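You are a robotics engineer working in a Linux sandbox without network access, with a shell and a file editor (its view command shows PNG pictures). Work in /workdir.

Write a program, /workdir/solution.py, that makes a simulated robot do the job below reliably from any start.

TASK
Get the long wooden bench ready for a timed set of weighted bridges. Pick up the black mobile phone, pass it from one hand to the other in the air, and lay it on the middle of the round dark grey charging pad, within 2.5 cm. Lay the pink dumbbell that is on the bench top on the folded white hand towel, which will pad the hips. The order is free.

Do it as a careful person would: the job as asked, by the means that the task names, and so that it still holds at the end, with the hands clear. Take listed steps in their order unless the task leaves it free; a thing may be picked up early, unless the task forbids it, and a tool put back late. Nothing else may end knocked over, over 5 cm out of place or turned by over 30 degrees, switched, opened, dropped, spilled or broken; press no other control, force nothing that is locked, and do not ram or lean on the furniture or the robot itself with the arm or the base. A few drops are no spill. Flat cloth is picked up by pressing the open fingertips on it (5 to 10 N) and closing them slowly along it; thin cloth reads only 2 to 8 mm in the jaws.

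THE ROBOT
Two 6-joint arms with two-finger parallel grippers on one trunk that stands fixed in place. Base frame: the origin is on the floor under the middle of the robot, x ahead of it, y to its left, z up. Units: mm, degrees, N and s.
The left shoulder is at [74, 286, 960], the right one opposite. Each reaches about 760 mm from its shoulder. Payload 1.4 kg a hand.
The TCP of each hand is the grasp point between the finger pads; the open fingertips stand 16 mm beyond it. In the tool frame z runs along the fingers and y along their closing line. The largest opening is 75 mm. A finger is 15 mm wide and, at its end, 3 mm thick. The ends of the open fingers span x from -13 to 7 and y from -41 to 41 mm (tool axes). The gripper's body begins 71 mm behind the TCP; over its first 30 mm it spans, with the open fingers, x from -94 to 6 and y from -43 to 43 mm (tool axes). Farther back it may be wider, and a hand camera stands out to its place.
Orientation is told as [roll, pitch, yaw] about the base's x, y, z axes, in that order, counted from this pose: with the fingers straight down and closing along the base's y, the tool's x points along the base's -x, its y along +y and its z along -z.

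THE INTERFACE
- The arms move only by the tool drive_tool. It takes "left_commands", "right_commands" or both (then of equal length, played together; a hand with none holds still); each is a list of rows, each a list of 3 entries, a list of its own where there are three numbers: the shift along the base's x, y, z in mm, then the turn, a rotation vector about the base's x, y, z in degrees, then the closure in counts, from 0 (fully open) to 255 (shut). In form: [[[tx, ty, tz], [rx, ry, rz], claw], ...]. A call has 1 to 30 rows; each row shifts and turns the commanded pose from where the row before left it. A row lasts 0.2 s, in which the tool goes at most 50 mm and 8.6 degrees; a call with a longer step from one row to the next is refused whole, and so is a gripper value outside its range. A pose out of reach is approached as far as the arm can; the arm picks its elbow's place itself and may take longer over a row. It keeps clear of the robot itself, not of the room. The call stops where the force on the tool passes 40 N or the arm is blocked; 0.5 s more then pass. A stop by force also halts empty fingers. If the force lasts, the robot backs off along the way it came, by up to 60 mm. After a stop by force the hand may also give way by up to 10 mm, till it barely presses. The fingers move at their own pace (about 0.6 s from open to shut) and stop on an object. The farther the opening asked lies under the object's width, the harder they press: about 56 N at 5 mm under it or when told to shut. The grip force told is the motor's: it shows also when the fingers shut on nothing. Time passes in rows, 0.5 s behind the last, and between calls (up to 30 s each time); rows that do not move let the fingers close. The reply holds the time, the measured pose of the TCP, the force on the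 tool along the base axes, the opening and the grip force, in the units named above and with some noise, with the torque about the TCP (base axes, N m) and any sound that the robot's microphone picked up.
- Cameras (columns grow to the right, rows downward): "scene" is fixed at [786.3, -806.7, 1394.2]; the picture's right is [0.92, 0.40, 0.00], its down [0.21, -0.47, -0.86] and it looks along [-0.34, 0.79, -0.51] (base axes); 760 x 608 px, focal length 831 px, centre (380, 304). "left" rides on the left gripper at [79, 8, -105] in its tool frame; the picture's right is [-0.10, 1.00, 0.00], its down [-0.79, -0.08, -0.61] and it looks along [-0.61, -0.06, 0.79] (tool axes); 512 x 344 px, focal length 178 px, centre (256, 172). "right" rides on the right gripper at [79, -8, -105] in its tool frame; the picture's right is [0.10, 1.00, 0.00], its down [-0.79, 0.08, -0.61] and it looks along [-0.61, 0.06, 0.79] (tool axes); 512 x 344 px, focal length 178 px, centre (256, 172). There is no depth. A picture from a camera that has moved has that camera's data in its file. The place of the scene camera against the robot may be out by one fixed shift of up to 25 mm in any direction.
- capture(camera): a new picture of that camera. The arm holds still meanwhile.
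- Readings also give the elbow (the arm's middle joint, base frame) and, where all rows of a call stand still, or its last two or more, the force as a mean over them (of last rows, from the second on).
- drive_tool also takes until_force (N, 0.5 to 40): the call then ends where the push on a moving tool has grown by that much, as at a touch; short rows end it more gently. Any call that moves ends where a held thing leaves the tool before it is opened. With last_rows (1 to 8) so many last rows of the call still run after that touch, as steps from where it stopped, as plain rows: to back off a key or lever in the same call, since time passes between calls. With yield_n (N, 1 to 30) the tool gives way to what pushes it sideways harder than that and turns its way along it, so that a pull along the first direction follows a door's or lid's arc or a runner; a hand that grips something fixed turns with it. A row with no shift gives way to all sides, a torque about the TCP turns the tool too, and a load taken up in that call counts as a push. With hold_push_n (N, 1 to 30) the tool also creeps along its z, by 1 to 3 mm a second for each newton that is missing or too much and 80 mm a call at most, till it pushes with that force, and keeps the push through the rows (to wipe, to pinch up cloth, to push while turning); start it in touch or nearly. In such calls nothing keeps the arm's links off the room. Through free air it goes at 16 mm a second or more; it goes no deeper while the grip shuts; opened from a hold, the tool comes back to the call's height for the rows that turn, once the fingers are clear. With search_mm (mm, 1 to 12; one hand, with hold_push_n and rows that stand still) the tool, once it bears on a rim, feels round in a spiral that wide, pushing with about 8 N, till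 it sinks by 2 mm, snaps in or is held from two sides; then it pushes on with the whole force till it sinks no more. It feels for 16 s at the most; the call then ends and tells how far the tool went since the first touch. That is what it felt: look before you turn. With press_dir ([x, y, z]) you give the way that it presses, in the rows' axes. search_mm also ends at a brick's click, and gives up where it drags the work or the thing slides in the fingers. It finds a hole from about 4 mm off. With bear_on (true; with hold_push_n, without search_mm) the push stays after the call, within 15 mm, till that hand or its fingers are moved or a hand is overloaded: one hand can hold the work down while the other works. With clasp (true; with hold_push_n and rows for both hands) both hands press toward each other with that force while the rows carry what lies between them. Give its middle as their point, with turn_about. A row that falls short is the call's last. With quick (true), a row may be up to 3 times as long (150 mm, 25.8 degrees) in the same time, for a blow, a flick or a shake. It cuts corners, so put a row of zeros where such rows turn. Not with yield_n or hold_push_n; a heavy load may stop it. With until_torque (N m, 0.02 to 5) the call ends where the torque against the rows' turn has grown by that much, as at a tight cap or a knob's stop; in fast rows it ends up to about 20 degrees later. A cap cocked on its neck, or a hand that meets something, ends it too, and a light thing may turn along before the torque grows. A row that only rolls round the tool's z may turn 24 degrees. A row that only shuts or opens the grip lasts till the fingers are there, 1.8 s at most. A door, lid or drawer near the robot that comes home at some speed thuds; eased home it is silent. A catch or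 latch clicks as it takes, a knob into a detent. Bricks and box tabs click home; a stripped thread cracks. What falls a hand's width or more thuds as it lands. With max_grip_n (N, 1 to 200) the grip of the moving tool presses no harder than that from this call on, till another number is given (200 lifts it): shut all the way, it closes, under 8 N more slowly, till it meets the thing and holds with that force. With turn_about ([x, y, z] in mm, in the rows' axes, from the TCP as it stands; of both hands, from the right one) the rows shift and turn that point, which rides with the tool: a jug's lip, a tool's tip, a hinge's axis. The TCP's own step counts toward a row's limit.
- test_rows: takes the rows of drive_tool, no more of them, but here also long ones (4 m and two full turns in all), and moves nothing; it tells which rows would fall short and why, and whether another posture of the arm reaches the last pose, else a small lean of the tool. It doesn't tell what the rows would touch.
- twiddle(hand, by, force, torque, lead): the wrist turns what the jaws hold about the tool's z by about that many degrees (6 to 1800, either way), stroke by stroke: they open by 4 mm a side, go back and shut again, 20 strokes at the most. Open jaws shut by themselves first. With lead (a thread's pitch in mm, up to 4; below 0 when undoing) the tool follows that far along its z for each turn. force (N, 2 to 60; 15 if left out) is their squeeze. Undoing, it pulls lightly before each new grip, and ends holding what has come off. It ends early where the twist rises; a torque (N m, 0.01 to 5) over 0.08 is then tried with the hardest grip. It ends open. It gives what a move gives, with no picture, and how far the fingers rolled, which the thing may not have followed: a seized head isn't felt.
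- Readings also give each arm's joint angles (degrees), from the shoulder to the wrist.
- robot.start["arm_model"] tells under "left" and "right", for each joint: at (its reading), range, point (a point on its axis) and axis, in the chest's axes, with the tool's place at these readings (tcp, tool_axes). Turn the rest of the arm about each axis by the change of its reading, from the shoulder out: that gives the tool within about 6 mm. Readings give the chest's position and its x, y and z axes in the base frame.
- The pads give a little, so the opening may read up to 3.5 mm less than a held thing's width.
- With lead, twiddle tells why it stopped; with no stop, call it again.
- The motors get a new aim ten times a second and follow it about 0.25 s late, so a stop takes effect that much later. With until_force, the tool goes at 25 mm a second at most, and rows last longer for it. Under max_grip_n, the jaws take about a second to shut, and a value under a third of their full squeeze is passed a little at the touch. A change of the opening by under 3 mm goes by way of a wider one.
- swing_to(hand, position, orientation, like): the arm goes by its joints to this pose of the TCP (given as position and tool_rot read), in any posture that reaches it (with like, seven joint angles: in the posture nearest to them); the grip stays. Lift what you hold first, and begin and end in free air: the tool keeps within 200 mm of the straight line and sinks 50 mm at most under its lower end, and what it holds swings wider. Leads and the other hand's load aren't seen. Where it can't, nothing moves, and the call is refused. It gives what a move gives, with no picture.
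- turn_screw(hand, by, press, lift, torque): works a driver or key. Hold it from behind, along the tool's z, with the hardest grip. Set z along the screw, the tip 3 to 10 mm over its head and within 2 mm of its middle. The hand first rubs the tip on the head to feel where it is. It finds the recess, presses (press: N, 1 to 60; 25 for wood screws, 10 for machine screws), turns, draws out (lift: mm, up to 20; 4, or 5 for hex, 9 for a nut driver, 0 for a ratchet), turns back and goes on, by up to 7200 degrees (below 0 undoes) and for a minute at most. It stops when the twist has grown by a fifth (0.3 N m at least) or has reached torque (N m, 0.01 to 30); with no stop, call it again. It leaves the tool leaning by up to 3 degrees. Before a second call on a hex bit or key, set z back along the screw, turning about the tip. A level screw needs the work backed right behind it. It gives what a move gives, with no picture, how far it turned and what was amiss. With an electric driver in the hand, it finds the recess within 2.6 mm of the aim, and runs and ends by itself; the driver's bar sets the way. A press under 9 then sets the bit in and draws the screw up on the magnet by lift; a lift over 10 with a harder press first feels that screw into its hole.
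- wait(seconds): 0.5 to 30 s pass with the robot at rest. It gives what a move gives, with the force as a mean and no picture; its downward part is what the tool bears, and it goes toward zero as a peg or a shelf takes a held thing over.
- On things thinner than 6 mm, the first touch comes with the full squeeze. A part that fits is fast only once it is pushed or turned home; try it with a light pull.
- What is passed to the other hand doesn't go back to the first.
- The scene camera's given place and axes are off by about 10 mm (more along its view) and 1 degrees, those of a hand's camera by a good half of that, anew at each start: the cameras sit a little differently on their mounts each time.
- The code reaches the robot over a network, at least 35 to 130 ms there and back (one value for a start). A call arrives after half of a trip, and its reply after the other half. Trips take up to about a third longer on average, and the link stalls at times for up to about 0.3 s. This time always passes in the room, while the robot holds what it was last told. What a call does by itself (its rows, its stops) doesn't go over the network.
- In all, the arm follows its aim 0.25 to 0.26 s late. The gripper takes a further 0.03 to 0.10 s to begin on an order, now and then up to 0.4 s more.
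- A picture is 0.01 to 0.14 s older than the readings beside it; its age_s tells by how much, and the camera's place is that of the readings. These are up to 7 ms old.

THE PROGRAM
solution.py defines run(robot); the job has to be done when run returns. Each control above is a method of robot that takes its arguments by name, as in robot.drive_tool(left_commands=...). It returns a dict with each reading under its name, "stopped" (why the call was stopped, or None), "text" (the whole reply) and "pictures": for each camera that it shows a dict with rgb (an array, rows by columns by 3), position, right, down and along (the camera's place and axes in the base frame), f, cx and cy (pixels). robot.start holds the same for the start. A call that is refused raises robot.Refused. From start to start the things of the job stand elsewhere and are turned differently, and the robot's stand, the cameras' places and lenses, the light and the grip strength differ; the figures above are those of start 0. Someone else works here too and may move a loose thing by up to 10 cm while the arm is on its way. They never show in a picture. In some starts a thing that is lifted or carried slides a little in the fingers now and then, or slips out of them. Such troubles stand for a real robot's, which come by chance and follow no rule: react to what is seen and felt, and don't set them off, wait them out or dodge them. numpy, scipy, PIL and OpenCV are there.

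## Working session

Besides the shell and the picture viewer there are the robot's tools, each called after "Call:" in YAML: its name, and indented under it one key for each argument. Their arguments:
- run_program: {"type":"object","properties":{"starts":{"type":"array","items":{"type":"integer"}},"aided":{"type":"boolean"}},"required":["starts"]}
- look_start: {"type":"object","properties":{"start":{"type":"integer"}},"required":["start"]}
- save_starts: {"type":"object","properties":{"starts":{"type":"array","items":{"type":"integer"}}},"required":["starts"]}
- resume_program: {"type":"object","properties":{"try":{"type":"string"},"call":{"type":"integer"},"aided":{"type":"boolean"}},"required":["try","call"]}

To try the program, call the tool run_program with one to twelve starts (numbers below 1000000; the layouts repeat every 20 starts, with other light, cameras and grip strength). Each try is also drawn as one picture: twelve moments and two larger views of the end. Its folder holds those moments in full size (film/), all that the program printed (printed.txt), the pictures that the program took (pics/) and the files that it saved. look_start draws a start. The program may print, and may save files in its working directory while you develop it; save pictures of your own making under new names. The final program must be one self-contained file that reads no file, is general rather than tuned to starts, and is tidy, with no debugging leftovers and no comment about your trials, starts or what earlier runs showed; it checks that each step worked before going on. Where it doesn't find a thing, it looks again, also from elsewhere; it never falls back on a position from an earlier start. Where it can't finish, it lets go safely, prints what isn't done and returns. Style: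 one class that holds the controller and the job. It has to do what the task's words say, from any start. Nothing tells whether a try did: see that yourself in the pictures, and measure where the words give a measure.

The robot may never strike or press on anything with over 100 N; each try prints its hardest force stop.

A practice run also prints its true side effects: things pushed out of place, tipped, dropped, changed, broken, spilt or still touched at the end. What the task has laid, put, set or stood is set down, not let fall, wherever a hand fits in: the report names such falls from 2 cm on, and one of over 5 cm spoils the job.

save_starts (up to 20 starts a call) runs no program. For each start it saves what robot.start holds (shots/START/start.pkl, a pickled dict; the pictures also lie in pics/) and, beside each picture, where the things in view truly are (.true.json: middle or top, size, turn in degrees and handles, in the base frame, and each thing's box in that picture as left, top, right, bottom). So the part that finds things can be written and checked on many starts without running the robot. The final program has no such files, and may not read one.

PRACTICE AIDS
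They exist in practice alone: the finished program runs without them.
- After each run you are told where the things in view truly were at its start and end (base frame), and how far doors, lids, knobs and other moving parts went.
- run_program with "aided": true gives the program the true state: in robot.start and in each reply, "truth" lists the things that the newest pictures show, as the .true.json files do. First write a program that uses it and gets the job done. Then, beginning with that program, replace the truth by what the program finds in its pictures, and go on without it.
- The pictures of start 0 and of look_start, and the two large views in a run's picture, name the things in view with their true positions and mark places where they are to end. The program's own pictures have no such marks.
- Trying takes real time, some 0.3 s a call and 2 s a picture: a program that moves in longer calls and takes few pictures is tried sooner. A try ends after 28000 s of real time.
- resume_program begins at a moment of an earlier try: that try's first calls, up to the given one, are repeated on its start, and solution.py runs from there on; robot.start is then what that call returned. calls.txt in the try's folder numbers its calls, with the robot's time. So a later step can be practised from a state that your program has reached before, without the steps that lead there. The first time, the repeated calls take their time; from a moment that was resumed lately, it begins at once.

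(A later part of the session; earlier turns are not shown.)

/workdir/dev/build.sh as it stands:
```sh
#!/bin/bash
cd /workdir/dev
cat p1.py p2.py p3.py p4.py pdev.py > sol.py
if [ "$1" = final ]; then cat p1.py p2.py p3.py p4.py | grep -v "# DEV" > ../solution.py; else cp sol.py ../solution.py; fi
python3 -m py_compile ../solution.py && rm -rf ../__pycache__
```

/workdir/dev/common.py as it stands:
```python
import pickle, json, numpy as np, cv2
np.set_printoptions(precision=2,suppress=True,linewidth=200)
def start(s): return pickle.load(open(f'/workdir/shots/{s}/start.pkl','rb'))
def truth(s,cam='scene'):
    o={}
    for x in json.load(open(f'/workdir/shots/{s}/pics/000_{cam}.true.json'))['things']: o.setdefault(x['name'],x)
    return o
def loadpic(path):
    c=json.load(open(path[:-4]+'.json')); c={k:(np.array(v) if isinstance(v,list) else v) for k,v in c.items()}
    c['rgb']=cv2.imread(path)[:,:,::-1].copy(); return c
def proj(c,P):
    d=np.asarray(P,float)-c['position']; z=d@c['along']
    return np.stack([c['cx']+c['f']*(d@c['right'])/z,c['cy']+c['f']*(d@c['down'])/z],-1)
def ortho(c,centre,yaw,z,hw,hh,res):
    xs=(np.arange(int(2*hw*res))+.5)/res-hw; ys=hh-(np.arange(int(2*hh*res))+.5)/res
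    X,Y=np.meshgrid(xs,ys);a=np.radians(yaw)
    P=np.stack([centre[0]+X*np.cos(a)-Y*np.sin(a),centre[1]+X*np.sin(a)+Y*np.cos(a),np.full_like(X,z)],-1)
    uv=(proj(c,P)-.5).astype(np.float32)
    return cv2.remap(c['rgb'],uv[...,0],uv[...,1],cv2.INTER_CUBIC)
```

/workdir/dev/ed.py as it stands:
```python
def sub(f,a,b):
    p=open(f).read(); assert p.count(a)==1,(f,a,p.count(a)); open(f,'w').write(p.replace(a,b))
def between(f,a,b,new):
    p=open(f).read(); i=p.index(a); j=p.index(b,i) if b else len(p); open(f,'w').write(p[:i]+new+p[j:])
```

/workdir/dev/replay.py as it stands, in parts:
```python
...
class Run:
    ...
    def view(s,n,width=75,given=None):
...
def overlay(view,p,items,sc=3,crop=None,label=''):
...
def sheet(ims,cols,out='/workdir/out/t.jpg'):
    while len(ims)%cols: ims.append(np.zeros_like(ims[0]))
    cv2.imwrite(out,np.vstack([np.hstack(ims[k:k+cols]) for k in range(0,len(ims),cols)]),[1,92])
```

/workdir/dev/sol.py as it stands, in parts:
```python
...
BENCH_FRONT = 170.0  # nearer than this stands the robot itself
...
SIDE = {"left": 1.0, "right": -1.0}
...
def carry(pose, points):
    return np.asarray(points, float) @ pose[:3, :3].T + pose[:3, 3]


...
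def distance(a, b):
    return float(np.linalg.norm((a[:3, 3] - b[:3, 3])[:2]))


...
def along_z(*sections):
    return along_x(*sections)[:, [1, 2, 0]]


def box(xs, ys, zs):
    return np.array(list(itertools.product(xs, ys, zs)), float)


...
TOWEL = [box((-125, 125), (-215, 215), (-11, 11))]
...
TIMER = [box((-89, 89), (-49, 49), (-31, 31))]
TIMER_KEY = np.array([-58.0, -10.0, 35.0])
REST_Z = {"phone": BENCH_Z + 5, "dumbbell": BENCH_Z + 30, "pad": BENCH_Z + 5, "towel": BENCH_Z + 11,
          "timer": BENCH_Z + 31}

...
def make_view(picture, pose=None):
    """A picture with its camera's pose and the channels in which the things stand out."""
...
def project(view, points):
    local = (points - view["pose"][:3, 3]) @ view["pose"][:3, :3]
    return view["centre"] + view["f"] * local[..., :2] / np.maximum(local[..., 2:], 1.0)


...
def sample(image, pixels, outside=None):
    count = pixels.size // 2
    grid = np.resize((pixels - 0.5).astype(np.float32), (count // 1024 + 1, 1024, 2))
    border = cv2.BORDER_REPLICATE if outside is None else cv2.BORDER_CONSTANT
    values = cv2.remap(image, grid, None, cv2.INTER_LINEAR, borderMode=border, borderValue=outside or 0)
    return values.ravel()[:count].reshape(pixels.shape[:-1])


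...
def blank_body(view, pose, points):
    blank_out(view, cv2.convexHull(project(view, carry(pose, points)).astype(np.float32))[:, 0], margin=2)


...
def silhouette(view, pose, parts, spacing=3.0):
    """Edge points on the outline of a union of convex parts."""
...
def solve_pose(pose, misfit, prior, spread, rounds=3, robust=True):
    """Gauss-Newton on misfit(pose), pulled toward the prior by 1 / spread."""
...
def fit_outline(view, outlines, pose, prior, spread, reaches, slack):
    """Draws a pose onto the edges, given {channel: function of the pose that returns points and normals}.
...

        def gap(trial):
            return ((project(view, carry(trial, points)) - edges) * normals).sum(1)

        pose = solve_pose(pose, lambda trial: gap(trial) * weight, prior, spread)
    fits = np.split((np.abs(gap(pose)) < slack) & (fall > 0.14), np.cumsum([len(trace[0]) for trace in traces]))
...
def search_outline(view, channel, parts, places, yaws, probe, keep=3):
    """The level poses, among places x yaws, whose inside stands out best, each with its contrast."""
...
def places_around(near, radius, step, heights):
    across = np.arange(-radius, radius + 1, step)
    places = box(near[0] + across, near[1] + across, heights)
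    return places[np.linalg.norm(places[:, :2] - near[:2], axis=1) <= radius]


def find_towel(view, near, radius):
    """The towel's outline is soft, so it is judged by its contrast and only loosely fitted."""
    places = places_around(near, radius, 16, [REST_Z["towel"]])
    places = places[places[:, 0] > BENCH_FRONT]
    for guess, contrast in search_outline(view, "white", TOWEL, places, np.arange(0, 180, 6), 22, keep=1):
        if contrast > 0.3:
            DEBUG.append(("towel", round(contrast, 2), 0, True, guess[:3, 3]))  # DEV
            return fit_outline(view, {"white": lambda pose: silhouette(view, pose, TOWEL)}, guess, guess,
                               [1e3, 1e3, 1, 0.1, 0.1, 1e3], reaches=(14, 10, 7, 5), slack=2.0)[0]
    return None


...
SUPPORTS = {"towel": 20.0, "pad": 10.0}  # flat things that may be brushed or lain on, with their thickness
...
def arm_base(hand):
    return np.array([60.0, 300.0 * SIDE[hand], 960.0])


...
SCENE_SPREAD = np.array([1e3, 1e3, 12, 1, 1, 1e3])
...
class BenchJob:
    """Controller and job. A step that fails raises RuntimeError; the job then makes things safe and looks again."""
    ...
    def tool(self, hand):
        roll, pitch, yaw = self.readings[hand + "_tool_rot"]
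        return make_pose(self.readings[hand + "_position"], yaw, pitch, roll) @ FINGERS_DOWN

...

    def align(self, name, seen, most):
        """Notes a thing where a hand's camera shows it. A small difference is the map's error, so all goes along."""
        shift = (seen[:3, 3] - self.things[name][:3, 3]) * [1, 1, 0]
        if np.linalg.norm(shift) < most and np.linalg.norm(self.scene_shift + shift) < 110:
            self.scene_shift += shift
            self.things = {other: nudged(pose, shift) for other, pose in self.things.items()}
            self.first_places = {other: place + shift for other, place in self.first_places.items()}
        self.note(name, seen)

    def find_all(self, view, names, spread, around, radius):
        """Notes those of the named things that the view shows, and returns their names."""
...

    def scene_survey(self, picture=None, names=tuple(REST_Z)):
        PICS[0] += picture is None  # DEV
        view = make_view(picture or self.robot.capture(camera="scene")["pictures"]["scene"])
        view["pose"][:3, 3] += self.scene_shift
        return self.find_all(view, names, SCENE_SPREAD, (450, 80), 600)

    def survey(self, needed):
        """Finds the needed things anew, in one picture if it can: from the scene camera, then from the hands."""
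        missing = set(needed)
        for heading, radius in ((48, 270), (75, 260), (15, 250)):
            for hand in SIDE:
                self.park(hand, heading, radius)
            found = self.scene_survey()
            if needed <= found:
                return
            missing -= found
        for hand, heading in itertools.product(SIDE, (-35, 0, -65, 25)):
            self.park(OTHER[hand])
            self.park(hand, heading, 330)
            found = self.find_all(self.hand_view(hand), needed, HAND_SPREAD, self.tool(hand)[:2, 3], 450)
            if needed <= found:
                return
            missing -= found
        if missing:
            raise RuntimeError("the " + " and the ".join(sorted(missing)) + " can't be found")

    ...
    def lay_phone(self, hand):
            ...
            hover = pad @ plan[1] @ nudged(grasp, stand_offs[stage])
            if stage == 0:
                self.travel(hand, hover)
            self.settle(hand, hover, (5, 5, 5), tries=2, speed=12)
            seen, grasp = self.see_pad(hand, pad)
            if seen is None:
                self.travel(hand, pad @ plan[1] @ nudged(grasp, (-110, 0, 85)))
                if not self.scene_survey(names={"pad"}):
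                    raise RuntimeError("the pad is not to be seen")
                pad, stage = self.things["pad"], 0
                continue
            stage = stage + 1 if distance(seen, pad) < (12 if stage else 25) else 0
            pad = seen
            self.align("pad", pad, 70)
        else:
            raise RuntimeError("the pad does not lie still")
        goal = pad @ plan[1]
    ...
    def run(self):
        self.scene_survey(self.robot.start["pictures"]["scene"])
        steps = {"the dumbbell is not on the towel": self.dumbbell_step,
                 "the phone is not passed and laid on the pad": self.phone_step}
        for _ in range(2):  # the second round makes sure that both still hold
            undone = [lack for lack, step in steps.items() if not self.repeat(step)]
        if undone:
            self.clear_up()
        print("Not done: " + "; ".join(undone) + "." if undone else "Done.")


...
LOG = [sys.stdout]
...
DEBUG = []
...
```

View /workdir/out/armmask.png

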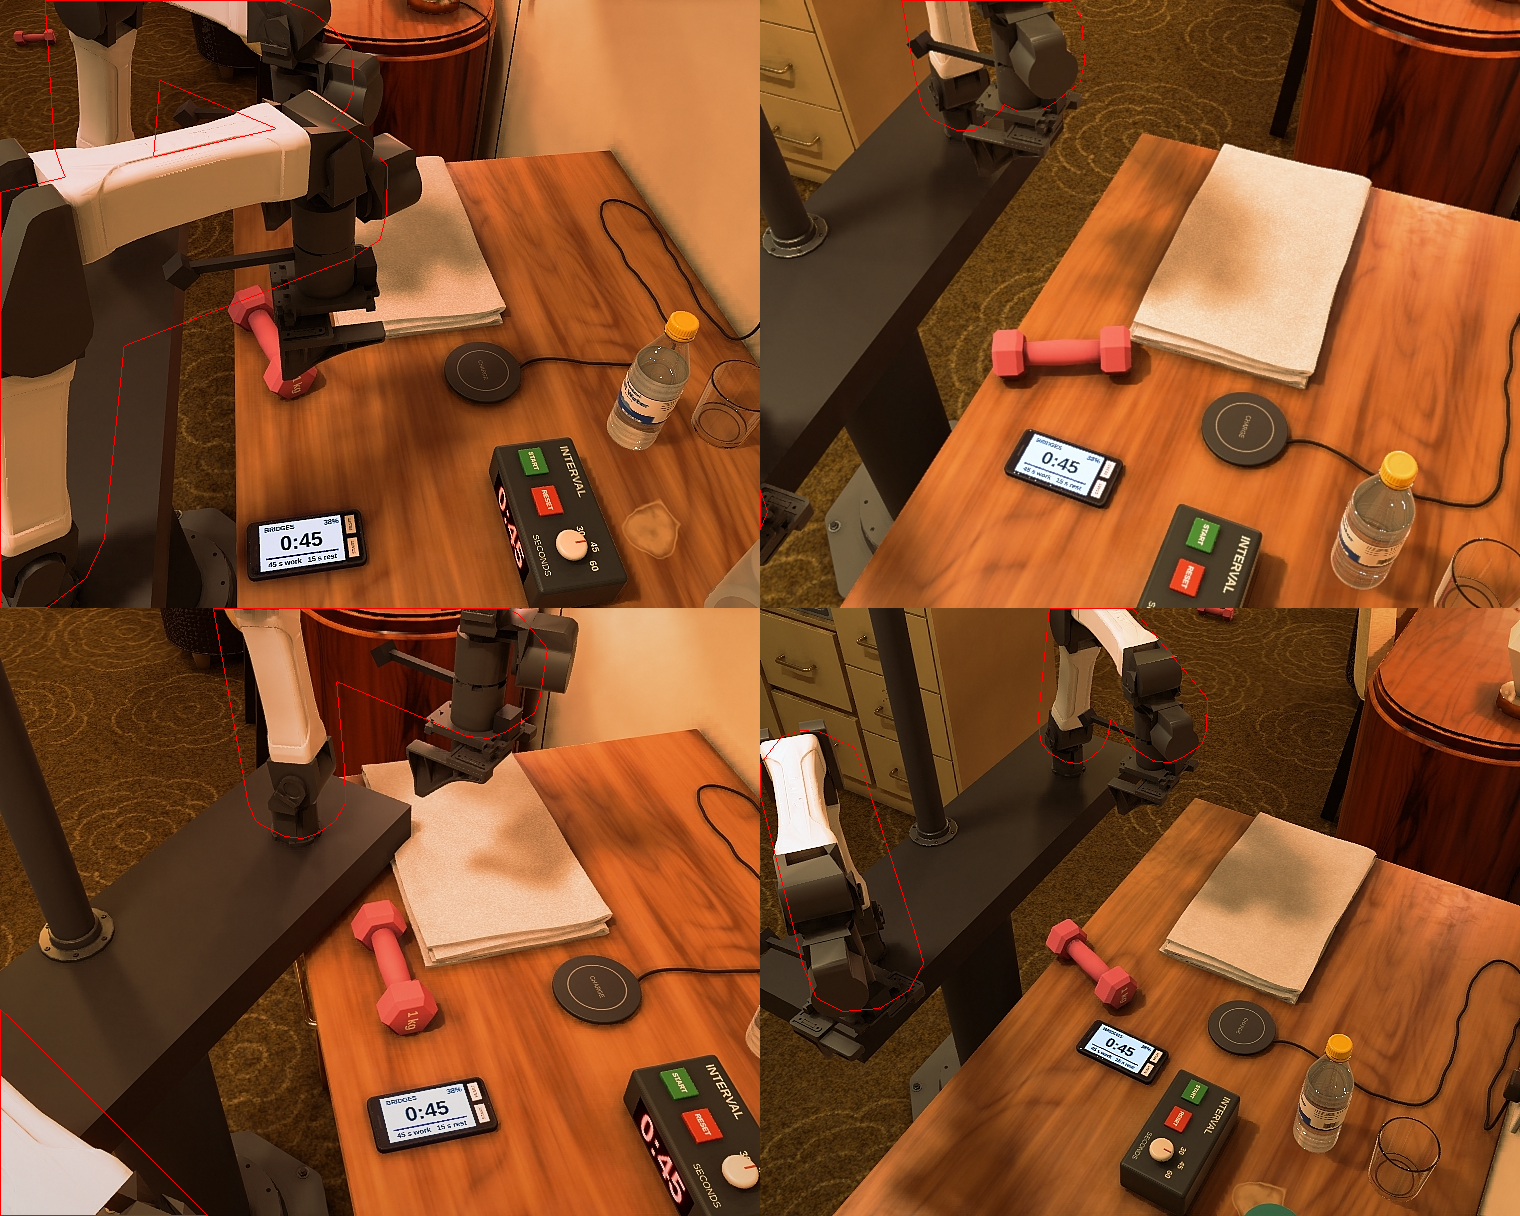

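```bash
cd /workdir/dev; export OMP_NUM_THREADS=1; cp p4.py p4_a.py; cp p2.py p2_a.py; cp p3.py p3_a.py; cat > t1.py <<'E'
from replay import *
import sol
ims=[]
BALL=along_z((-0.9,0.45,8),(-0.4,0.92,10),(0.4,0.92,10),(0.9,0.45,8))
for s in (90213,3,7,12):
    st=start(s);j=BenchJob.__new__(BenchJob);j.readings=st
    v=make_view(st['pictures']['scene'])
    for hand in SIDE:
        elbow=np.array(st[hand+'_elbow'])+95*BALL
        for end in (arm_base(hand),carry(j.tool(hand),(-44,0,-240))):
            blank_body(v,np.eye(4),np.vstack([elbow,end+55*BALL]))
    im=st['pictures']['scene']['rgb'][:,:,::-1].copy()
    cs=cv2.findContours((v['free']<0.5).astype(np.uint8),cv2.RETR_LIST,cv2.CHAIN_APPROX_NONE)[0]
    cv2.drawContours(im,cs,-1,(0,255,0),2)
    ims.append(im)
cv2.imwrite('/workdir/out/armmask.jpg',cv2.resize(np.vstack([np.hstack(ims[:2]),np.hstack(ims[2:])]),None,fx=.7,fy=.7,interpolation=cv2.INTER_AREA))
E
python3 t1.py; cat fake.py | head -150
```

```text
"""A kinematic stand-in for the robot, with true poses in place of pictures: tests planning and recovery."""
import sys,time,io,contextlib
from common import truth
import sol
from sol import *
inv=np.linalg.inv
import os;LATE=int(os.environ.get('LATE',0))
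class Refused(Exception): pass
class Fake:
    Refused=Refused
    def __init__(s,layout,seed,slips=None):
        s.rng=r=np.random.default_rng(seed);t=truth(layout);yaw=t['charging pad']['yaw'];s.T={}
        for n,k in [('towel','hand towel'),('pad','charging pad'),('phone','mobile phone'),('dumbbell','dumbbell')]:
            p=t[k].get('centre') or t[k]['top'];s.T[n]=make_pose([*p[:2],REST_Z[n]],t[k].get('yaw',yaw))
        s.timer=(s.T['pad']@make_pose((15,-240,28)),(49,89,33));s.tm=s.T['pad']@make_pose((15,-240,26),-90)
        s.cmd={'left':tool_pose((268,58,996)),'right':tool_pose((240,-488,994))};s.meas={h:p.copy() for h,p in s.cmd.items()};s.free={h:p[:3,3].copy() for h,p in s.cmd.items()}
        s.err={h:(np.clip(r.normal(0,2.8,3),-6,6),np.clip(r.normal(0,.8,3),-1.5,1.5)) for h in SIDE};s.scene=np.r_[r.normal(0,15,2),0]
        s.claw={h:0 for h in SIDE};s.hold={};s.time=0;s.events=[];s.gap={};s.short=0;s.passed=[];s.calls=0
        s.slips=r.integers(0,3) if not LATE else 1;s.moves=r.integers(0,2)
        s.start=s.reply(None,'');s.start['pictures']={k:k for k in('left','right','scene')}
    def true(s,h,pose=None):
        pose=s.meas[h] if pose is None else pose
        w=make_pose((0,0,-200));p=pose@w@nudged(np.eye(4),np.r_[0,0,0,s.err[h][0]])@inv(w)
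        b=make_pose(arm_base(h));return b@nudged(np.eye(4),np.r_[0,0,0,s.err[h][1]])@inv(b)@p
    def support(s,pts,skip=()):
        z=np.full(len(pts),BENCH_Z)
        for n in('towel','pad','phone'):
            if n in skip: continue
            l=carry(inv(s.T[n]),pts)
            inside=np.hypot(l[:,0],l[:,1])<54 if n=='pad' else np.all(np.abs(l[:,:2])<({'towel':(125,215),'phone':(67,33.5)}[n]),1)
            z[inside]=np.maximum(z[inside],s.T[n][2,3]+(9 if n=='towel' else 5))
        return z
    def body(s,n): return box(np.linspace(-67,67,12),(-33,0,33),(-5,)) if n=='phone' else box((-70,70),(-15,15),(-30,))
    def drop(s,n,why):
        p=s.T[n];q=make_pose(p[:3,3],yaw_of(p))
        if why=='slip': q=q@make_pose((s.rng.normal(0,22),s.rng.normal(0,10),0),s.rng.normal(0,18))
        z=s.support(carry(q,s.body(n)),('phone',));c=s.support(q[None,:3,3],('phone',))[0]
        q[2,3]=(z.max() if c>BENCH_Z else (z.max()+2*BENCH_Z)/3)+(5 if n=='phone' else 30)
        if why=='slip' or p[2,3]-q[2,3]>14: s.events.append(f'{why}:{n}:{p[2,3]-q[2,3]:.0f}')
        s.T[n]=q
    def reply(s,stopped,text):
        r={'stopped':stopped,'text':text,'time_s':s.time,'pictures':{k:k for k in('left','right','scene')}}
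        for h,p in s.meas.items():
            r[h+'_position']=p[:3,3].round(1).tolist();r[h+'_tool_rot']=euler(p@FINGERS_DOWN).tolist();r[h+'_force']=[0,0,0]
            r[h+'_width']=75 if not s.claw[h] else {'phone':66,'dumbbell':33}[s.hold[h][0]] if h in s.hold else 0;r[h+'_grasp_force']=50*bool(s.claw[h])
            r[h+'_elbow']=(arm_base(h)+.35*(p[:3,3]-arm_base(h))+200*UP).tolist()
        if text: r[text]=''
        return r
    def capture(s,camera): return s.reply(None,'')
    def note(s,k,v): s.gap[k]=min(s.gap.get(k,99),v)
    def drive_tool(s,**kw):
        (key,rows),=kw.items();h=key.split('_')[0];s.calls+=1;s.time+=.6
        if any(np.linalg.norm(a)>50 or np.linalg.norm(b)>8.6 for a,b,c in rows): raise Refused('long step')
        for a,b,claw in rows:
            s.time+=.2;new=nudged(s.cmd[h],np.r_[a,b]);st,j=spare_reach(h,new)
            if st<-1 or j<-.5: s.short+=1;return s.reply(None,f'out of reach {st:.0f} {j:.0f}')
            s.cmd[h]=new;name=s.hold.get(h,(None,))[0]
            s.free[h]=np.clip(s.free[h],new[:3,3]-[2.5,2,5],new[:3,3]+[2.5,2,5]);m=new.copy();m[:3,3]=s.free[h]-(18 if name=='dumbbell' else 4 if name else 0)*UP
            t=s.true(h,m);tips=carry(t,HAND_POINTS[:4]);air=('phone',) if any(v[0]=='phone' for v in s.hold.values()) or s.claw[h] else ()
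            old=carry(s.true(h),HAND_POINTS[:4])
            sup=s.support(tips*[1,1,1],air+(('towel',) if name=='dumbbell' else ()));sup=np.where(sup>old[:,2]+1,BENCH_Z,sup);lack=(sup-tips[:,2]).max()
            if name and OTHER[h] not in s.hold:
                pts=carry(t@s.hold[h][1],s.body(name));lack=max(lack,(s.support(pts,('phone',))-pts[:,2]).max())
            m[2,3]+=max(lack,0);s.note('press',-max(lack,0));s.meas[h]=m;t=s.true(h)
            if name and OTHER[h] not in s.hold: s.T[name]=t@s.hold[h][1]
            pts=carry(t,HAND_POINTS);allp=np.vstack([pts]+([carry(s.T[name],box_of(name))] if name else []))
            s.note('timer',clearance(allp,[s.timer]));s.note('robot',clearance(allp,[(p,np.array(k)-12) for p,k in ROBOT_BOXES]));s.note('bench',pts[12:,2].min()-BENCH_Z)
            s.note('towel',clearance(pts[12:],[(s.T['towel'],(125,215,11))]))
            if name!='dumbbell': s.note('dumbbell',clearance(allp[12:],[(s.T['dumbbell'],(89,35,30))]))
            o=s.true(OTHER[h]);s.note('hands',clearance(pts,[(o@make_pose((-44,0,-130)),(50,55,70)),(o@make_pose((86,0,-114)),(15,20,15)),(o@make_pose((-5,0,-20)),(12,45,36))]))
            if claw and not s.claw[h]:
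                for n in('phone','dumbbell'):
                    l=inv(s.T[n])@t;tip=carry(l,HAND_POINTS[:4])[:,2].min()
                    if (abs(l[1,3])<5 and abs(l[0,3])<64 and -15<tip<1 if n=='phone' else abs(l[0,3])<30 and abs(l[1,3])<18 and tip<0 and abs(l[2,3])<25) and abs(l[0,1])<.2 and (n!='phone' or abs(l[1,1])>.98): s.hold[h]=(n,inv(l))
            if not claw and h in s.hold:
                n=s.hold.pop(h)[0]
                if OTHER[h] in s.hold: s.passed.append(h[0]+'>')
                else: s.drop(n,'fall');s.passed+=[h[0]+'.'] if n=='phone' else []
            s.claw[h]=claw
            if s.slips and name=='phone' and h in s.hold and len(s.hold)==1 and s.T[name][2,3]>825 and s.rng.random()<(.022 if not LATE else .05*any('>' in p for p in s.passed)):
                s.slips-=1;del s.hold[h];s.drop(name,'slip');s.passed.append(h[0]+'!');return s.reply('the held thing left the tool','')
            if s.moves and not s.hold and s.rng.random()<.004:
                n=min(('phone','dumbbell'),key=lambda n:distance(s.T[n],t));q=nudged(s.T[n],np.r_[s.rng.uniform(-70,70,2),0,0,0,s.rng.normal(0,15)])
                if q[2,3]<REST_Z[n]+1 and t[2,3]>880 and q[0,3]>280 and clearance(carry(q,box(np.linspace(-1,1,5)*HALF_SIZES[n][0],(-35,35),(0,))),[(s.T[k],HALF_SIZES[k]) for k in s.T if k!=n]+[s.timer])>10: s.T[n]=q;s.moves=0;s.events.append('moved:'+n)
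        return s.reply(None,'')
def rig(F):
    def look(view,n):
        h=view['hand'];p=s=F.tm if n=='timer' else F.T[n]
        if h=='scene': return nudged(make_pose(p[:3,3],yaw_of(p)),F.scene+view['pose'][:3,3]-[786,-807,1394]+F.rng.normal(0,1.5,3))
        p=F.meas[h]@inv(F.true(h))@p;l=carry(inv(view['pose']),p[:3,3])
        if l[2]<20 or abs(l[0]/l[2])>1.3 or abs(l[1]/l[2])>.9: return None
        return nudged(p,np.r_[F.rng.normal(0,.4,3),F.rng.normal(0,.3,3)])
    sol.make_view=lambda pic,pose=None:{'hand':pic,'pose':make_pose((786,-807,1394)) if pose is None else pose}
    sol.blank_body=sol.blank_out=lambda *a,**k:None;sol.project=lambda *a:None
    sol.find_phone=lambda v,e,sp:look(v,'phone');sol.find_solid=lambda v,n,e,r,sp:look(v,n);sol.find_towel=lambda v,n,r:look(v,'towel');sol.find_timer=lambda v:look(v,'timer')
    BenchJob.calibrate=lambda *a:None;sol.DEBUG[:]=[('',0,0,0,np.zeros(3))]
def trial(a):
    layout,seed=a;F=Fake(layout,seed);rig(F);sol.LOG[0]=open(f'/workdir/out/fake/{layout}_{seed}.txt','w');msg=[]
    sol.print=lambda *a,**k:(print(*a,file=sol.LOG[0]),msg.append(a[0]) if 'file' not in k else 0)
    t0=time.time();BenchJob(F).run();sol.LOG[0].close()
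    d,e=distance(F.T['phone'],F.T['pad']),distance(F.T['dumbbell'],F.T['towel'])
    ok=d<25 and e<60 and any('>' in p for p in F.passed)
    msg=[m.replace('Trouble: ','')[:50] for m in msg if 'left the tool' not in m and m!='Done.']
    near={k:round(v) for k,v in F.gap.items() if v<{'press':-22,'towel':-2,'hands':2}.get(k,4)}
    return ok,bool(msg or near or F.short>2 or d>15 or any('fall' in x for x in F.events)),f'{layout}_{seed} {"ok" if ok else "FAIL"} {d:.0f} {e:.0f} {"".join(F.passed)} t={F.time:.0f} short={F.short} {near or ""} {" ".join(F.events)} {sorted(set(msg)) or ""}{len(msg) or ""}'
if __name__=='__main__':
    import os,multiprocessing as mp;os.makedirs('/workdir/out/fake',exist_ok=True)
    jobs=[tuple(map(int,a.split('_'))) for a in sys.argv[1:]] if '_' in sys.argv[1] else [(k%20,k) for k in range(int(sys.argv[1]),int(sys.argv[2]))]
    n=0
    for ok,odd,line in mp.Pool(2).imap(trial,jobs):
        n+=ok
        if odd or not ok or len(jobs)<6: print(line,flush=True)
    print(n,'of',len(jobs))
```

View /workdir/out/armmask.jpg

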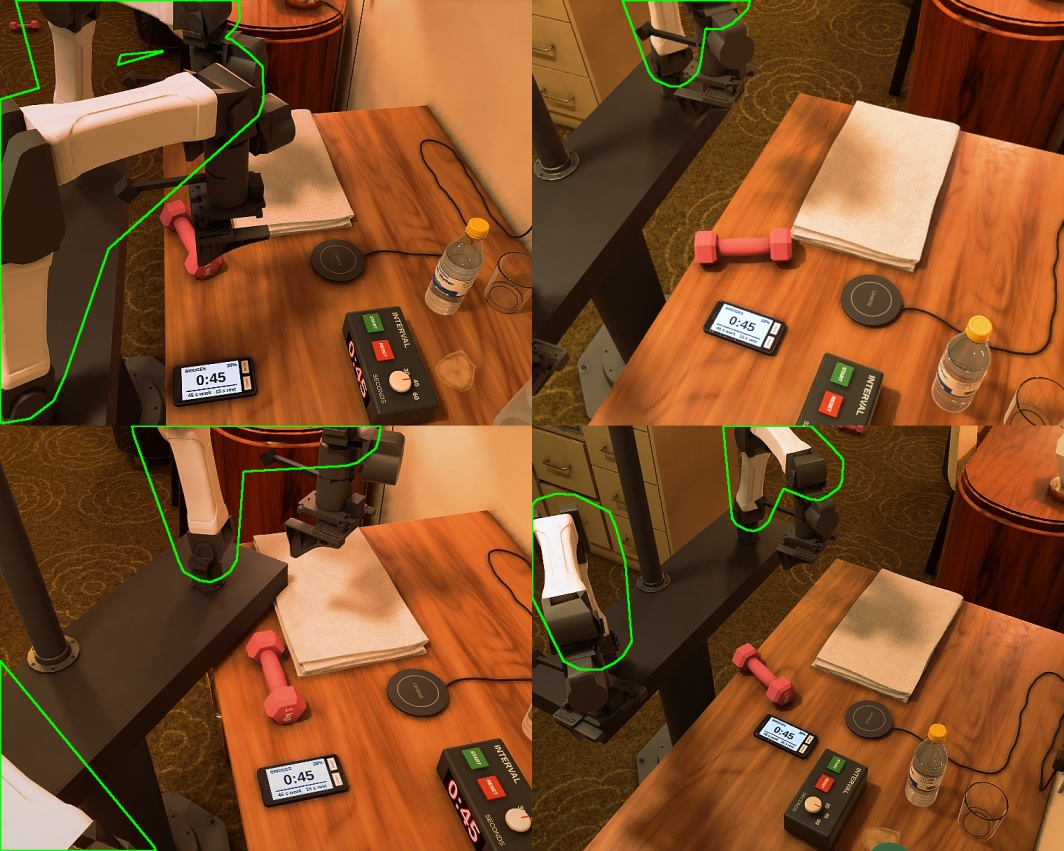

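```bash
cd /workdir/dev; export OMP_NUM_THREADS=1; cat > t1.py <<'E'
from ed import *
sub('p2.py','''TIMER_KEY = np.array([-58.0, -10.0, 35.0])
''','''TIMER_KEY = np.array([-58.0, -10.0, 35.0])
BALL = along_z((-0.9, 0.45, 8), (-0.4, 0.92, 10), (0.4, 0.92, 10), (0.9, 0.45, 8))
''')
sub('p2.py','''        def gap(trial):
            return ((project(view, carry(trial, points)) - edges) * normals).sum(1)

        pose = solve_pose(pose, lambda trial: gap(trial) * weight, prior, spread)''','''        def gap(guess):
            return ((project(view, carry(guess, points)) - edges) * normals).sum(1)

        pose = solve_pose(pose, lambda guess: gap(guess) * weight, prior, spread)''')
sub('p4.py','''        view["pose"][:3, 3] += self.scene_shift
        return self.find_all''','''        view["pose"][:3, 3] += self.scene_shift
        if "towel" in names:
            self.blank_arms(view)
        return self.find_all''')
sub('p4.py','''    def scene_survey(self, picture''','''    def blank_arms(self, view):
        """Their links are as white as the towel."""
        for hand in SIDE:
            elbow = self.readings[hand + "_elbow"] + 95 * BALL
            for joint in (arm_base(hand), carry(self.tool(hand), (-44, 0, -240))):
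                blank_body(view, np.eye(4), np.vstack([elbow, joint + 55 * BALL]))

    def scene_survey(self, picture''')
sub('p4.py','''    def align(self, name, seen, most):''','''    def forget(self, support):
        """A support is sought only near its noted place; without one, it is sought everywhere."""
        self.things.pop(support, None)
        self.first_places.pop(support, None)

    def align(self, name, seen, most):''')
sub('p4.py','''        if missing:
            raise''','''        for support in missing & set(SUPPORTS):
            self.forget(support)
        if missing:
            raise''')
sub('p4.py','''                    raise RuntimeError("the pad is not to be seen")''','''                    self.forget("pad")
                    raise RuntimeError("the pad is not to be seen")''')
sub('p4.py','''        self.scene_survey(self.robot.start["pictures"]["scene"])''','''        self.scene_survey(self.robot.start["pictures"]["scene"], set(REST_Z) - {"towel"})''')
E
python3 t1.py && ./build.sh
cat > t1.py <<'E'
from replay import *
import sol,multiprocessing as mp,os
def one(f):
    fs=sorted(glob.glob(f+'/pics/*scene.png'),key=lambda f:int(f.split('/')[-1].split('_')[0]))
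    if len(fs)<3: return None
    out=[]
    for g in (fs[1],fs[-1]):
        v=make_view(loadpic(g))
        places=places_around(np.array([450,80,0.]),600,16,[REST_Z['towel']]);places=places[places[:,0]>BENCH_FRONT]
        (a,ca),=search_outline(v,'white',TOWEL,places,np.arange(0,180,6),22,keep=1)
        far=places[np.linalg.norm(places-a[:3,3],axis=1)>200]
        (b,cb),=search_outline(v,'white',TOWEL,far,np.arange(0,180,6),22,keep=1)
        out+=[ca,cb,*a[:2,3],*b[:2,3]]
    return f.split('/')[-1],out
fs=sorted(f for p in('015','016','017','018','019') for f in glob.glob(f'/workdir/runs/{p}*') if os.path.isdir(f))
R=[r for r in mp.Pool(2).map(one,fs) if r]
A=np.array([r[1] for r in R]);print(len(A))
np.set_printoptions(precision=2)
print('first best min',A[:,0].min(),'second max',A[:,1].max(),'margin',(A[:,0]-A[:,1]).min(),'last best min',A[:,6].min(),'second max',A[:,7].max(),'margin',(A[:,6]-A[:,7]).min())
for n,o in sorted(R,key=lambda r:r[1][0]-r[1][1])[:8]: print(n,np.array(o))
E
time python3 t1.py
```

```text
52
first best min 0.44027775526046753 second max 0.433536171913147 margin 0.10948413610458374 last best min 0.44027775526046753 second max 0.4480212926864624 margin 0.13389432430267334
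018_start186 [   0.44    0.33  506.    264.    426.   -152.      0.44    0.31  506.    264.    874.   -344.  ]
019_start90215 [  0.47   0.35 522.   248.   378.    88.     0.47   0.33 522.   248.   394.    72.  ]
018_start179 [   0.46    0.31  506.    216.    570.   -200.      0.46    0.3   506.    216.    570.   -200.  ]
017_start161 [   0.46    0.29  490.    184.    474.    -72.      0.45    0.27  490.    184.    714.   -456.  ]
019_start7350 [  0.61   0.43 570.   248.   570.    24.     0.6    0.39 570.   248.   570.    24.  ]
015_start51 [   0.47    0.3   554.    136.    634.   -344.      0.47    0.32  554.    136.    394.    -24.  ]
018_start175 [   0.5     0.31  586.    280.    842.   -328.      0.5     0.31  586.    280.    842.   -328.  ]
018_start173 [   0.53    0.32  522.    264.    682.   -440.      0.52    0.32  522.    264.    682.   -440.  ]
real	2m1.252s
user	3m40.715s
sys	0m1.721s
```

```bash
cd /workdir/dev; export OMP_NUM_THREADS=1; cat > t1.py <<'E'
from replay import *
ims=[]
for n in ('018_start186','019_start90215','018_start179','017_start161'):
    f='/workdir/runs/'+n
    fs=sorted(glob.glob(f+'/pics/*scene.png'),key=lambda f:int(f.split('/')[-1].split('_')[0]))
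    p=loadpic(fs[1]);v=make_view(p)
    t=find_towel(v,np.array([450,80,0.]),600)
    ims.append(cv2.resize(overlay(v,p,[(t,TOWEL,(0,255,0))],sc=1,label=n),None,fx=.55,fy=.55,interpolation=cv2.INTER_AREA))
    ims.append(cv2.resize(cv2.cvtColor(np.clip(v['white']*100,0,255).astype(np.uint8),cv2.COLOR_GRAY2BGR),None,fx=.55,fy=.55,interpolation=cv2.INTER_AREA))
sheet(ims,4)
E
python3 t1.py
```

```text
(no output)
```

View /workdir/out/t.jpg

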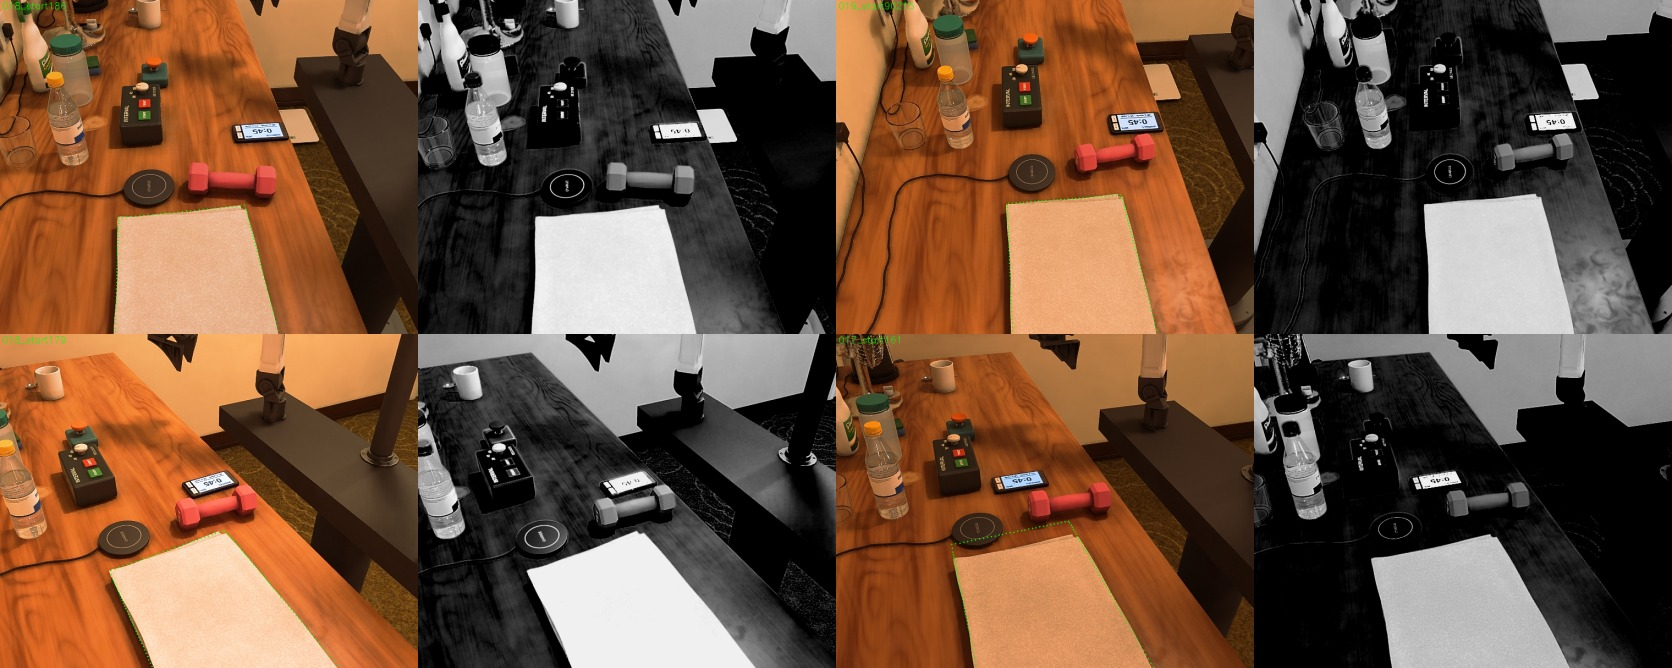

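```bash
cd /workdir/dev; export OMP_NUM_THREADS=1; cat > t1.py <<'E'
from replay import *
import sol,multiprocessing as mp,os
G=box(np.arange(-100,101,20),np.arange(-190,191,20),(11,))
def inner(v,pose):
    px=project(v,carry(pose,G));w=sample(v['white'],px)[sample(v['free'],px,outside=0)>.99]
    return (np.percentile(w,30) if len(w) else 0),len(w)/len(G)
def one(s):
    st=start(s);t=truth(s);j=BenchJob.__new__(BenchJob);j.readings=st;j.things={};j.first_places={};sol.LOG[0]=open('/dev/null','w')
    v=make_view(st['pictures']['scene']);j.blank_arms(v);j.find_all(v,{'phone','dumbbell','pad'},SCENE_SPREAD,(450,80),600)
    if 'pad' not in j.things or 'hand towel' not in t: return None
    off=j.things['pad'][:2,3]-np.array(t['charging pad'].get('centre') or t['charging pad']['top'])[:2]
    T=np.array(t['hand towel'].get('centre') or t['hand towel']['top'])[:2]+off
    places=places_around(np.array([450,80,0.]),600,16,[REST_Z['towel']]);places=places[places[:,0]>BENCH_FRONT]
    (a,ca),=search_outline(v,'white',TOWEL,places,np.arange(0,180,6),22,keep=1)
    far=places[np.linalg.norm(places[:,:2]-T,axis=1)>200]
    (b,cb),=search_outline(v,'white',TOWEL,far,np.arange(0,180,6),22,keep=1)
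    es=[np.linalg.norm(fit_outline(v,{'white':lambda pose:silhouette(v,pose,TOWEL)},a,a,[1e3,1e3,1,.1,.1,1e3],reaches=r,slack=2.)[0][:2,3]-T) for r in((14,10,7,5),(28,20,14,10,7,5))]
    return [s,ca,*inner(v,a),cb,*inner(v,b),*es,np.median(v['white'])]
S=sorted(int(d) for d in os.listdir('/workdir/shots') if d.isdigit())
A=np.array([r for r in mp.Pool(2).map(one,S) if r]);print(len(S),len(A))
np.set_printoptions(precision=2,suppress=True)
print('s ca in seen cb in seen e1 e2 med');print('min',A.min(0));print('max',A.max(0));print('mean',A.mean(0))
for c,sg in((1,1),(2,1),(5,-1),(7,-1),(8,-1)):
    print('by',c);print(A[np.argsort(sg*A[:,c])[:4]])
E
time python3 t1.py
```

```text
60 60
s ca in seen cb in seen e1 e2 med
min [ 0.    0.41  0.    0.58  0.26 -0.35  0.2   0.87  0.92  0.  ]
max [90213.       0.7      2.35     1.       0.41     1.55     1.      14.83    14.84     0.85]
mean [1836.38    0.63    1.86    0.96    0.32    0.44    0.9     6.      5.99    0.25]
by 1
[[   35.       0.41     1.8      0.58     0.34     0.56     1.       6.41     6.39     0.32]
 [ 1015.       0.42     1.72     0.61     0.27     0.       0.96     4.88     4.9      0.24]
 [90213.       0.44     0.       0.93     0.29     0.12     1.       5.84     5.55     0.14]
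 [   39.       0.45     1.79     0.69     0.31     0.39     1.      10.41    10.41     0.35]]
by 2
[[90213.       0.44     0.       0.93     0.29     0.12     1.       5.84     5.55     0.14]
 [   25.       0.62     1.56     1.       0.31     0.95     1.       3.39     3.41     0.13]
 [   21.       0.68     1.64     1.       0.32     0.27     0.8      5.08     5.08     0.09]
 [ 1013.       0.65     1.66     1.       0.35     0.93     0.9      8.16     8.15     0.03]]
by 5
[[   0.      0.7     2.23    1.      0.35    1.55    0.99   11.29   11.26    0.39]
 [   8.      0.7     2.15    1.      0.36    1.5     0.9     3.77    3.77    0.57]
 [1008.      0.7     2.35    1.      0.34    1.35    0.59    4.37    4.37    0.85]
 [1014.      0.7     2.28    1.      0.33    1.19    0.95    5.62    5.46    0.14]]
by 7
[[1010.      0.47    1.68    0.75    0.26   -0.08    0.44   14.83   14.84    0.02]
 [  19.      0.68    1.84    1.      0.36    0.46    0.9    14.78   14.78    0.36]
 [  16.      0.57    1.81    0.95    0.32    0.44    0.89   11.75   11.74    0.23]
 [   0.      0.7     2.23    1.      0.35    1.55    0.99   11.29   11.26    0.39]]
by 8
[[1010.      0.47    1.68    0.75    0.26   -0.08    0.44   14.83   14.84    0.02]
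 [  19.      0.68    1.84    1.      0.36    0.46    0.9    14.78   14.78    0.36]
 [  16.      0.57    1.81    0.95    0.32    0.44    0.89   11.75   11.74    0.23]
 [   0.      0.7     2.23    1.      0.35    1.55    0.99   11.29   11.26    0.39]]
real	3m0.996s
user	5m24.010s
sys	0m11.:00s
```

```bash
cd /workdir/dev; export OMP_NUM_THREADS=1; cat > t1.py <<'E'
from ed import *
sub('p2.py','''    places = places[places[:, 0] > BENCH_FRONT]
    for guess, contrast in search_outline(view, "white"''','''    middles = project(view, places[:, None] + box((-80, 0, 80), (-80, 0, 80), (0,)))
    places = places[(np.median(sample(view["white"], middles), axis=1) > 1.1) & (places[:, 0] > BENCH_FRONT)]
    for guess, contrast in search_outline(view, "white"''')
sub('p2.py','reaches=(14, 10, 7, 5), slack=2.0)[0]','reaches=(28, 14, 10, 7, 5), slack=2.0)[0]')
E
python3 t1.py && ./build.sh
cat > t1.py <<'E'
from replay import *
import sol,multiprocessing as mp,os,time
def second(v,a):
    places=places_around(np.array([450,80,0.]),600,16,[REST_Z['towel']])
    m=project(v,places[:,None]+box((-80,0,80),(-80,0,80),(0,)))
    places=places[(np.median(sample(v['white'],m),axis=1)>1.1)&(places[:,0]>BENCH_FRONT)&(np.linalg.norm(places[:,:2]-a,axis=1)>200)]
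    r=search_outline(v,'white',TOWEL,places,np.arange(0,180,6),22,keep=1)
    return r[0][1] if r else 0
def look(pic,st=None):
    j=BenchJob.__new__(BenchJob);j.readings=st;j.things={};j.first_places={};sol.LOG[0]=open('/dev/null','w');sol.DEBUG[:]=[]
    v=make_view(pic)
    if st: j.blank_arms(v)
    j.find_all(v,set(REST_Z),SCENE_SPREAD,(450,80),600)
    if 'towel' not in j.things: return j,v,0,0
    return j,v,[d[1] for d in sol.DEBUG if d[0]=='towel'][0],second(v,j.things['towel'][:2,3])
def one(s):
    st=start(s);t=truth(s);j,v,ca,cb=look(st['pictures']['scene'],st)
    if 'pad' not in j.things or not ca: return [s,0,0,999,len(j.things)]
    off=j.things['pad'][:2,3]-np.array(t['charging pad'].get('centre') or t['charging pad']['top'])[:2]
    T=np.array(t['hand towel'].get('centre') or t['hand towel']['top'])[:2]+off
    return [s,ca,cb,np.linalg.norm(j.things['towel'][:2,3]-T),len(j.things)]
def two(f):
    fs=sorted(glob.glob(f+'/pics/*scene.png'),key=lambda f:int(f.split('/')[-1].split('_')[0]))
    (j,v,ca,cb),(k,w,da,db)=look(loadpic(fs[1])),look(loadpic(fs[-1]))
    return [int(f.split('start')[-1]),ca,cb,da,db,distance(j.things['towel'],k.things['towel']) if ca and da else 999]
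S=sorted(int(d) for d in os.listdir('/workdir/shots') if d.isdigit())
np.set_printoptions(precision=2,suppress=True)
A=np.array(mp.Pool(2).map(one,S));print('min',A.min(0),'max',A.max(0))
print(A[np.argsort(A[:,1]-A[:,2])[:5]]);print(A[np.argsort(-A[:,3])[:3]]);print(A[A[:,4]<5])
fs=sorted(f for p in('015','016','017','018','019') for f in glob.glob(f'/workdir/runs/{p}*') if os.path.isdir(f))
A=np.array(mp.Pool(2).map(two,fs));print('min',A.min(0),'max',A.max(0))
print(A[np.argsort(np.minimum(A[:,1]-A[:,2],A[:,3]-A[:,4]))[:5]]);print(A[np.argsort(-A[:,5])[:3]])
E
time python3 t1.py
```

```text
min [0.   0.4  0.21 0.18 4.  ] max [90213.       0.7      0.39    15.77     5.  ]
[[   35.       0.42     0.33     6.97     5.  ]
 [ 1015.       0.43     0.31     5.29     5.  ]
 [90213.       0.4      0.23     5.38     5.  ]
 [   14.       0.49     0.3      7.53     5.  ]
 [ 1010.       0.45     0.25    14.37     5.  ]]
[[  19.      0.68    0.37   15.77    5.  ]
 [1010.      0.45    0.25   14.37    5.  ]
 [   0.      0.7     0.33   14.27    5.  ]]
[[1006.      0.7     0.32    8.13    4.  ]]
min [40.    0.44  0.25  0.43  0.25  0.02] max [90218.       0.7      0.38     0.7      0.38     3.74]
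[[  186.       0.44     0.29     0.44     0.3      0.39]
 [  161.       0.44     0.28     0.43     0.26     0.34]
 [  179.       0.46     0.3      0.46     0.29     1.83]
 [90215.       0.49     0.27     0.46     0.28     0.34]
 [ 7350.       0.57     0.38     0.54     0.32     0.25]]
[[ 49.     0.58   0.33   0.59   0.35   3.74]
 [175.     0.49   0.25   0.49   0.25   2.93]
 [ 54.     0.7    0.34   0.65   0.36   2.45]]
real	6m25.489s
user	11m18.182s
sys	0m28.590s
```

```bash
cd /workdir/dev; export OMP_NUM_THREADS=1; cat > t1.py <<'E'
from replay import *
import sol
st=start(1006)
for mask in (0,1):
    j=BenchJob.__new__(BenchJob);j.readings=st;j.things={};j.first_places={}
    v=make_view(st['pictures']['scene'])
    if mask: j.blank_arms(v)
    print(j.find_all(v,set(REST_Z),SCENE_SPREAD,(450,80),600))
E
python3 t1.py; python3 fake.py 0 20 2>&1 | tail -8
```

```text
found #0 phone [ 328. -193.  785.   -1.] dumbbell [431.  -5. 810. 169.] pad [605. -30. 785.   0.] towel [542. 275. 791.  -1.]
{'pad', 'phone', 'towel', 'dumbbell'}
found #0 phone [ 328. -193.  785.   -1.] dumbbell [431.  -5. 810. 169.] pad [605. -30. 785.   0.] towel [542. 275. 791.  -1.]
{'pad', 'phone', 'towel', 'dumbbell'}
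10_10 FAIL 79 9 r>l! t=520 short=0 {'press': -62} slip:phone:86 ['Not done: the phone is not passed and laid on the ', "something is in the left hand's way."]16
19 of 20
```

```bash
cd /workdir/dev; ./build.sh final; cp ../solution.py final_b.py; wc -l ../solution.py; awk 'length>120' ../solution.py; grep -n -i "debug\|log(\|# DEV\|trial\|start [0-9]" ../solution.py; python3 -m pyflakes ../solution.py 2>&1 | head; diff final_a.py final_b.py
```

```text
1255 ../solution.py
140:    red, green, blue = np.log(rgb + 12).transpose(2, 0, 1)
python3.13: No module named pyflakes
102a103
> BALL = along_z((-0.9, 0.45, 8), (-0.4, 0.92, 10), (0.4, 0.92, 10), (0.9, 0.45, 8))
259,260c260,261
<         def gap(trial):
<             return ((project(view, carry(trial, points)) - edges) * normals).sum(1)
---
>         def gap(guess):
>             return ((project(view, carry(guess, points)) - edges) * normals).sum(1)
262c263
<         pose = solve_pose(pose, lambda trial: gap(trial) * weight, prior, spread)
---
>         pose = solve_pose(pose, lambda guess: gap(guess) * weight, prior, spread)
322c323,324
<     places = places[places[:, 0] > BENCH_FRONT]
---
>     middles = project(view, places[:, None] + box((-80, 0, 80), (-80, 0, 80), (0,)))
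>     places = places[(np.median(sample(view["white"], middles), axis=1) > 1.1) & (places[:, 0] > BENCH_FRONT)]
326c328
<                                [1e3, 1e3, 1, 0.1, 0.1, 1e3], reaches=(14, 10, 7, 5), slack=2.0)[0]
---
>                                [1e3, 1e3, 1, 0.1, 0.1, 1e3], reaches=(28, 14, 10, 7, 5), slack=2.0)[0]
782a785,789
>     def forget(self, support):
>         """A support is sought only near its noted place; without one, it is sought everywhere."""
>         self.things.pop(support, None)
>         self.first_places.pop(support, None)
> 
820a828,834
>     def blank_arms(self, view):
>         """Their links are as white as the towel."""
>         for hand in SIDE:
>             elbow = self.readings[hand + "_elbow"] + 95 * BALL
>             for joint in (arm_base(hand), carry(self.tool(hand), (-44, 0, -240))):
>                 blank_body(view, np.eye(4), np.vstack([elbow, joint + 55 * BALL]))
> 
823a838,839
>         if "towel" in names:
>             self.blank_arms(view)
842a859,860
>         for support in missing & set(SUPPORTS):
>             self.forget(support)
1154a1173
>                     self.forget("pad")
1225c1244
<         self.scene_survey(self.robot.start["pictures"]["scene"])
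---
>         self.scene_survey(self.robot.start["pictures"]["scene"], set(REST_Z) - {"towel"})
```

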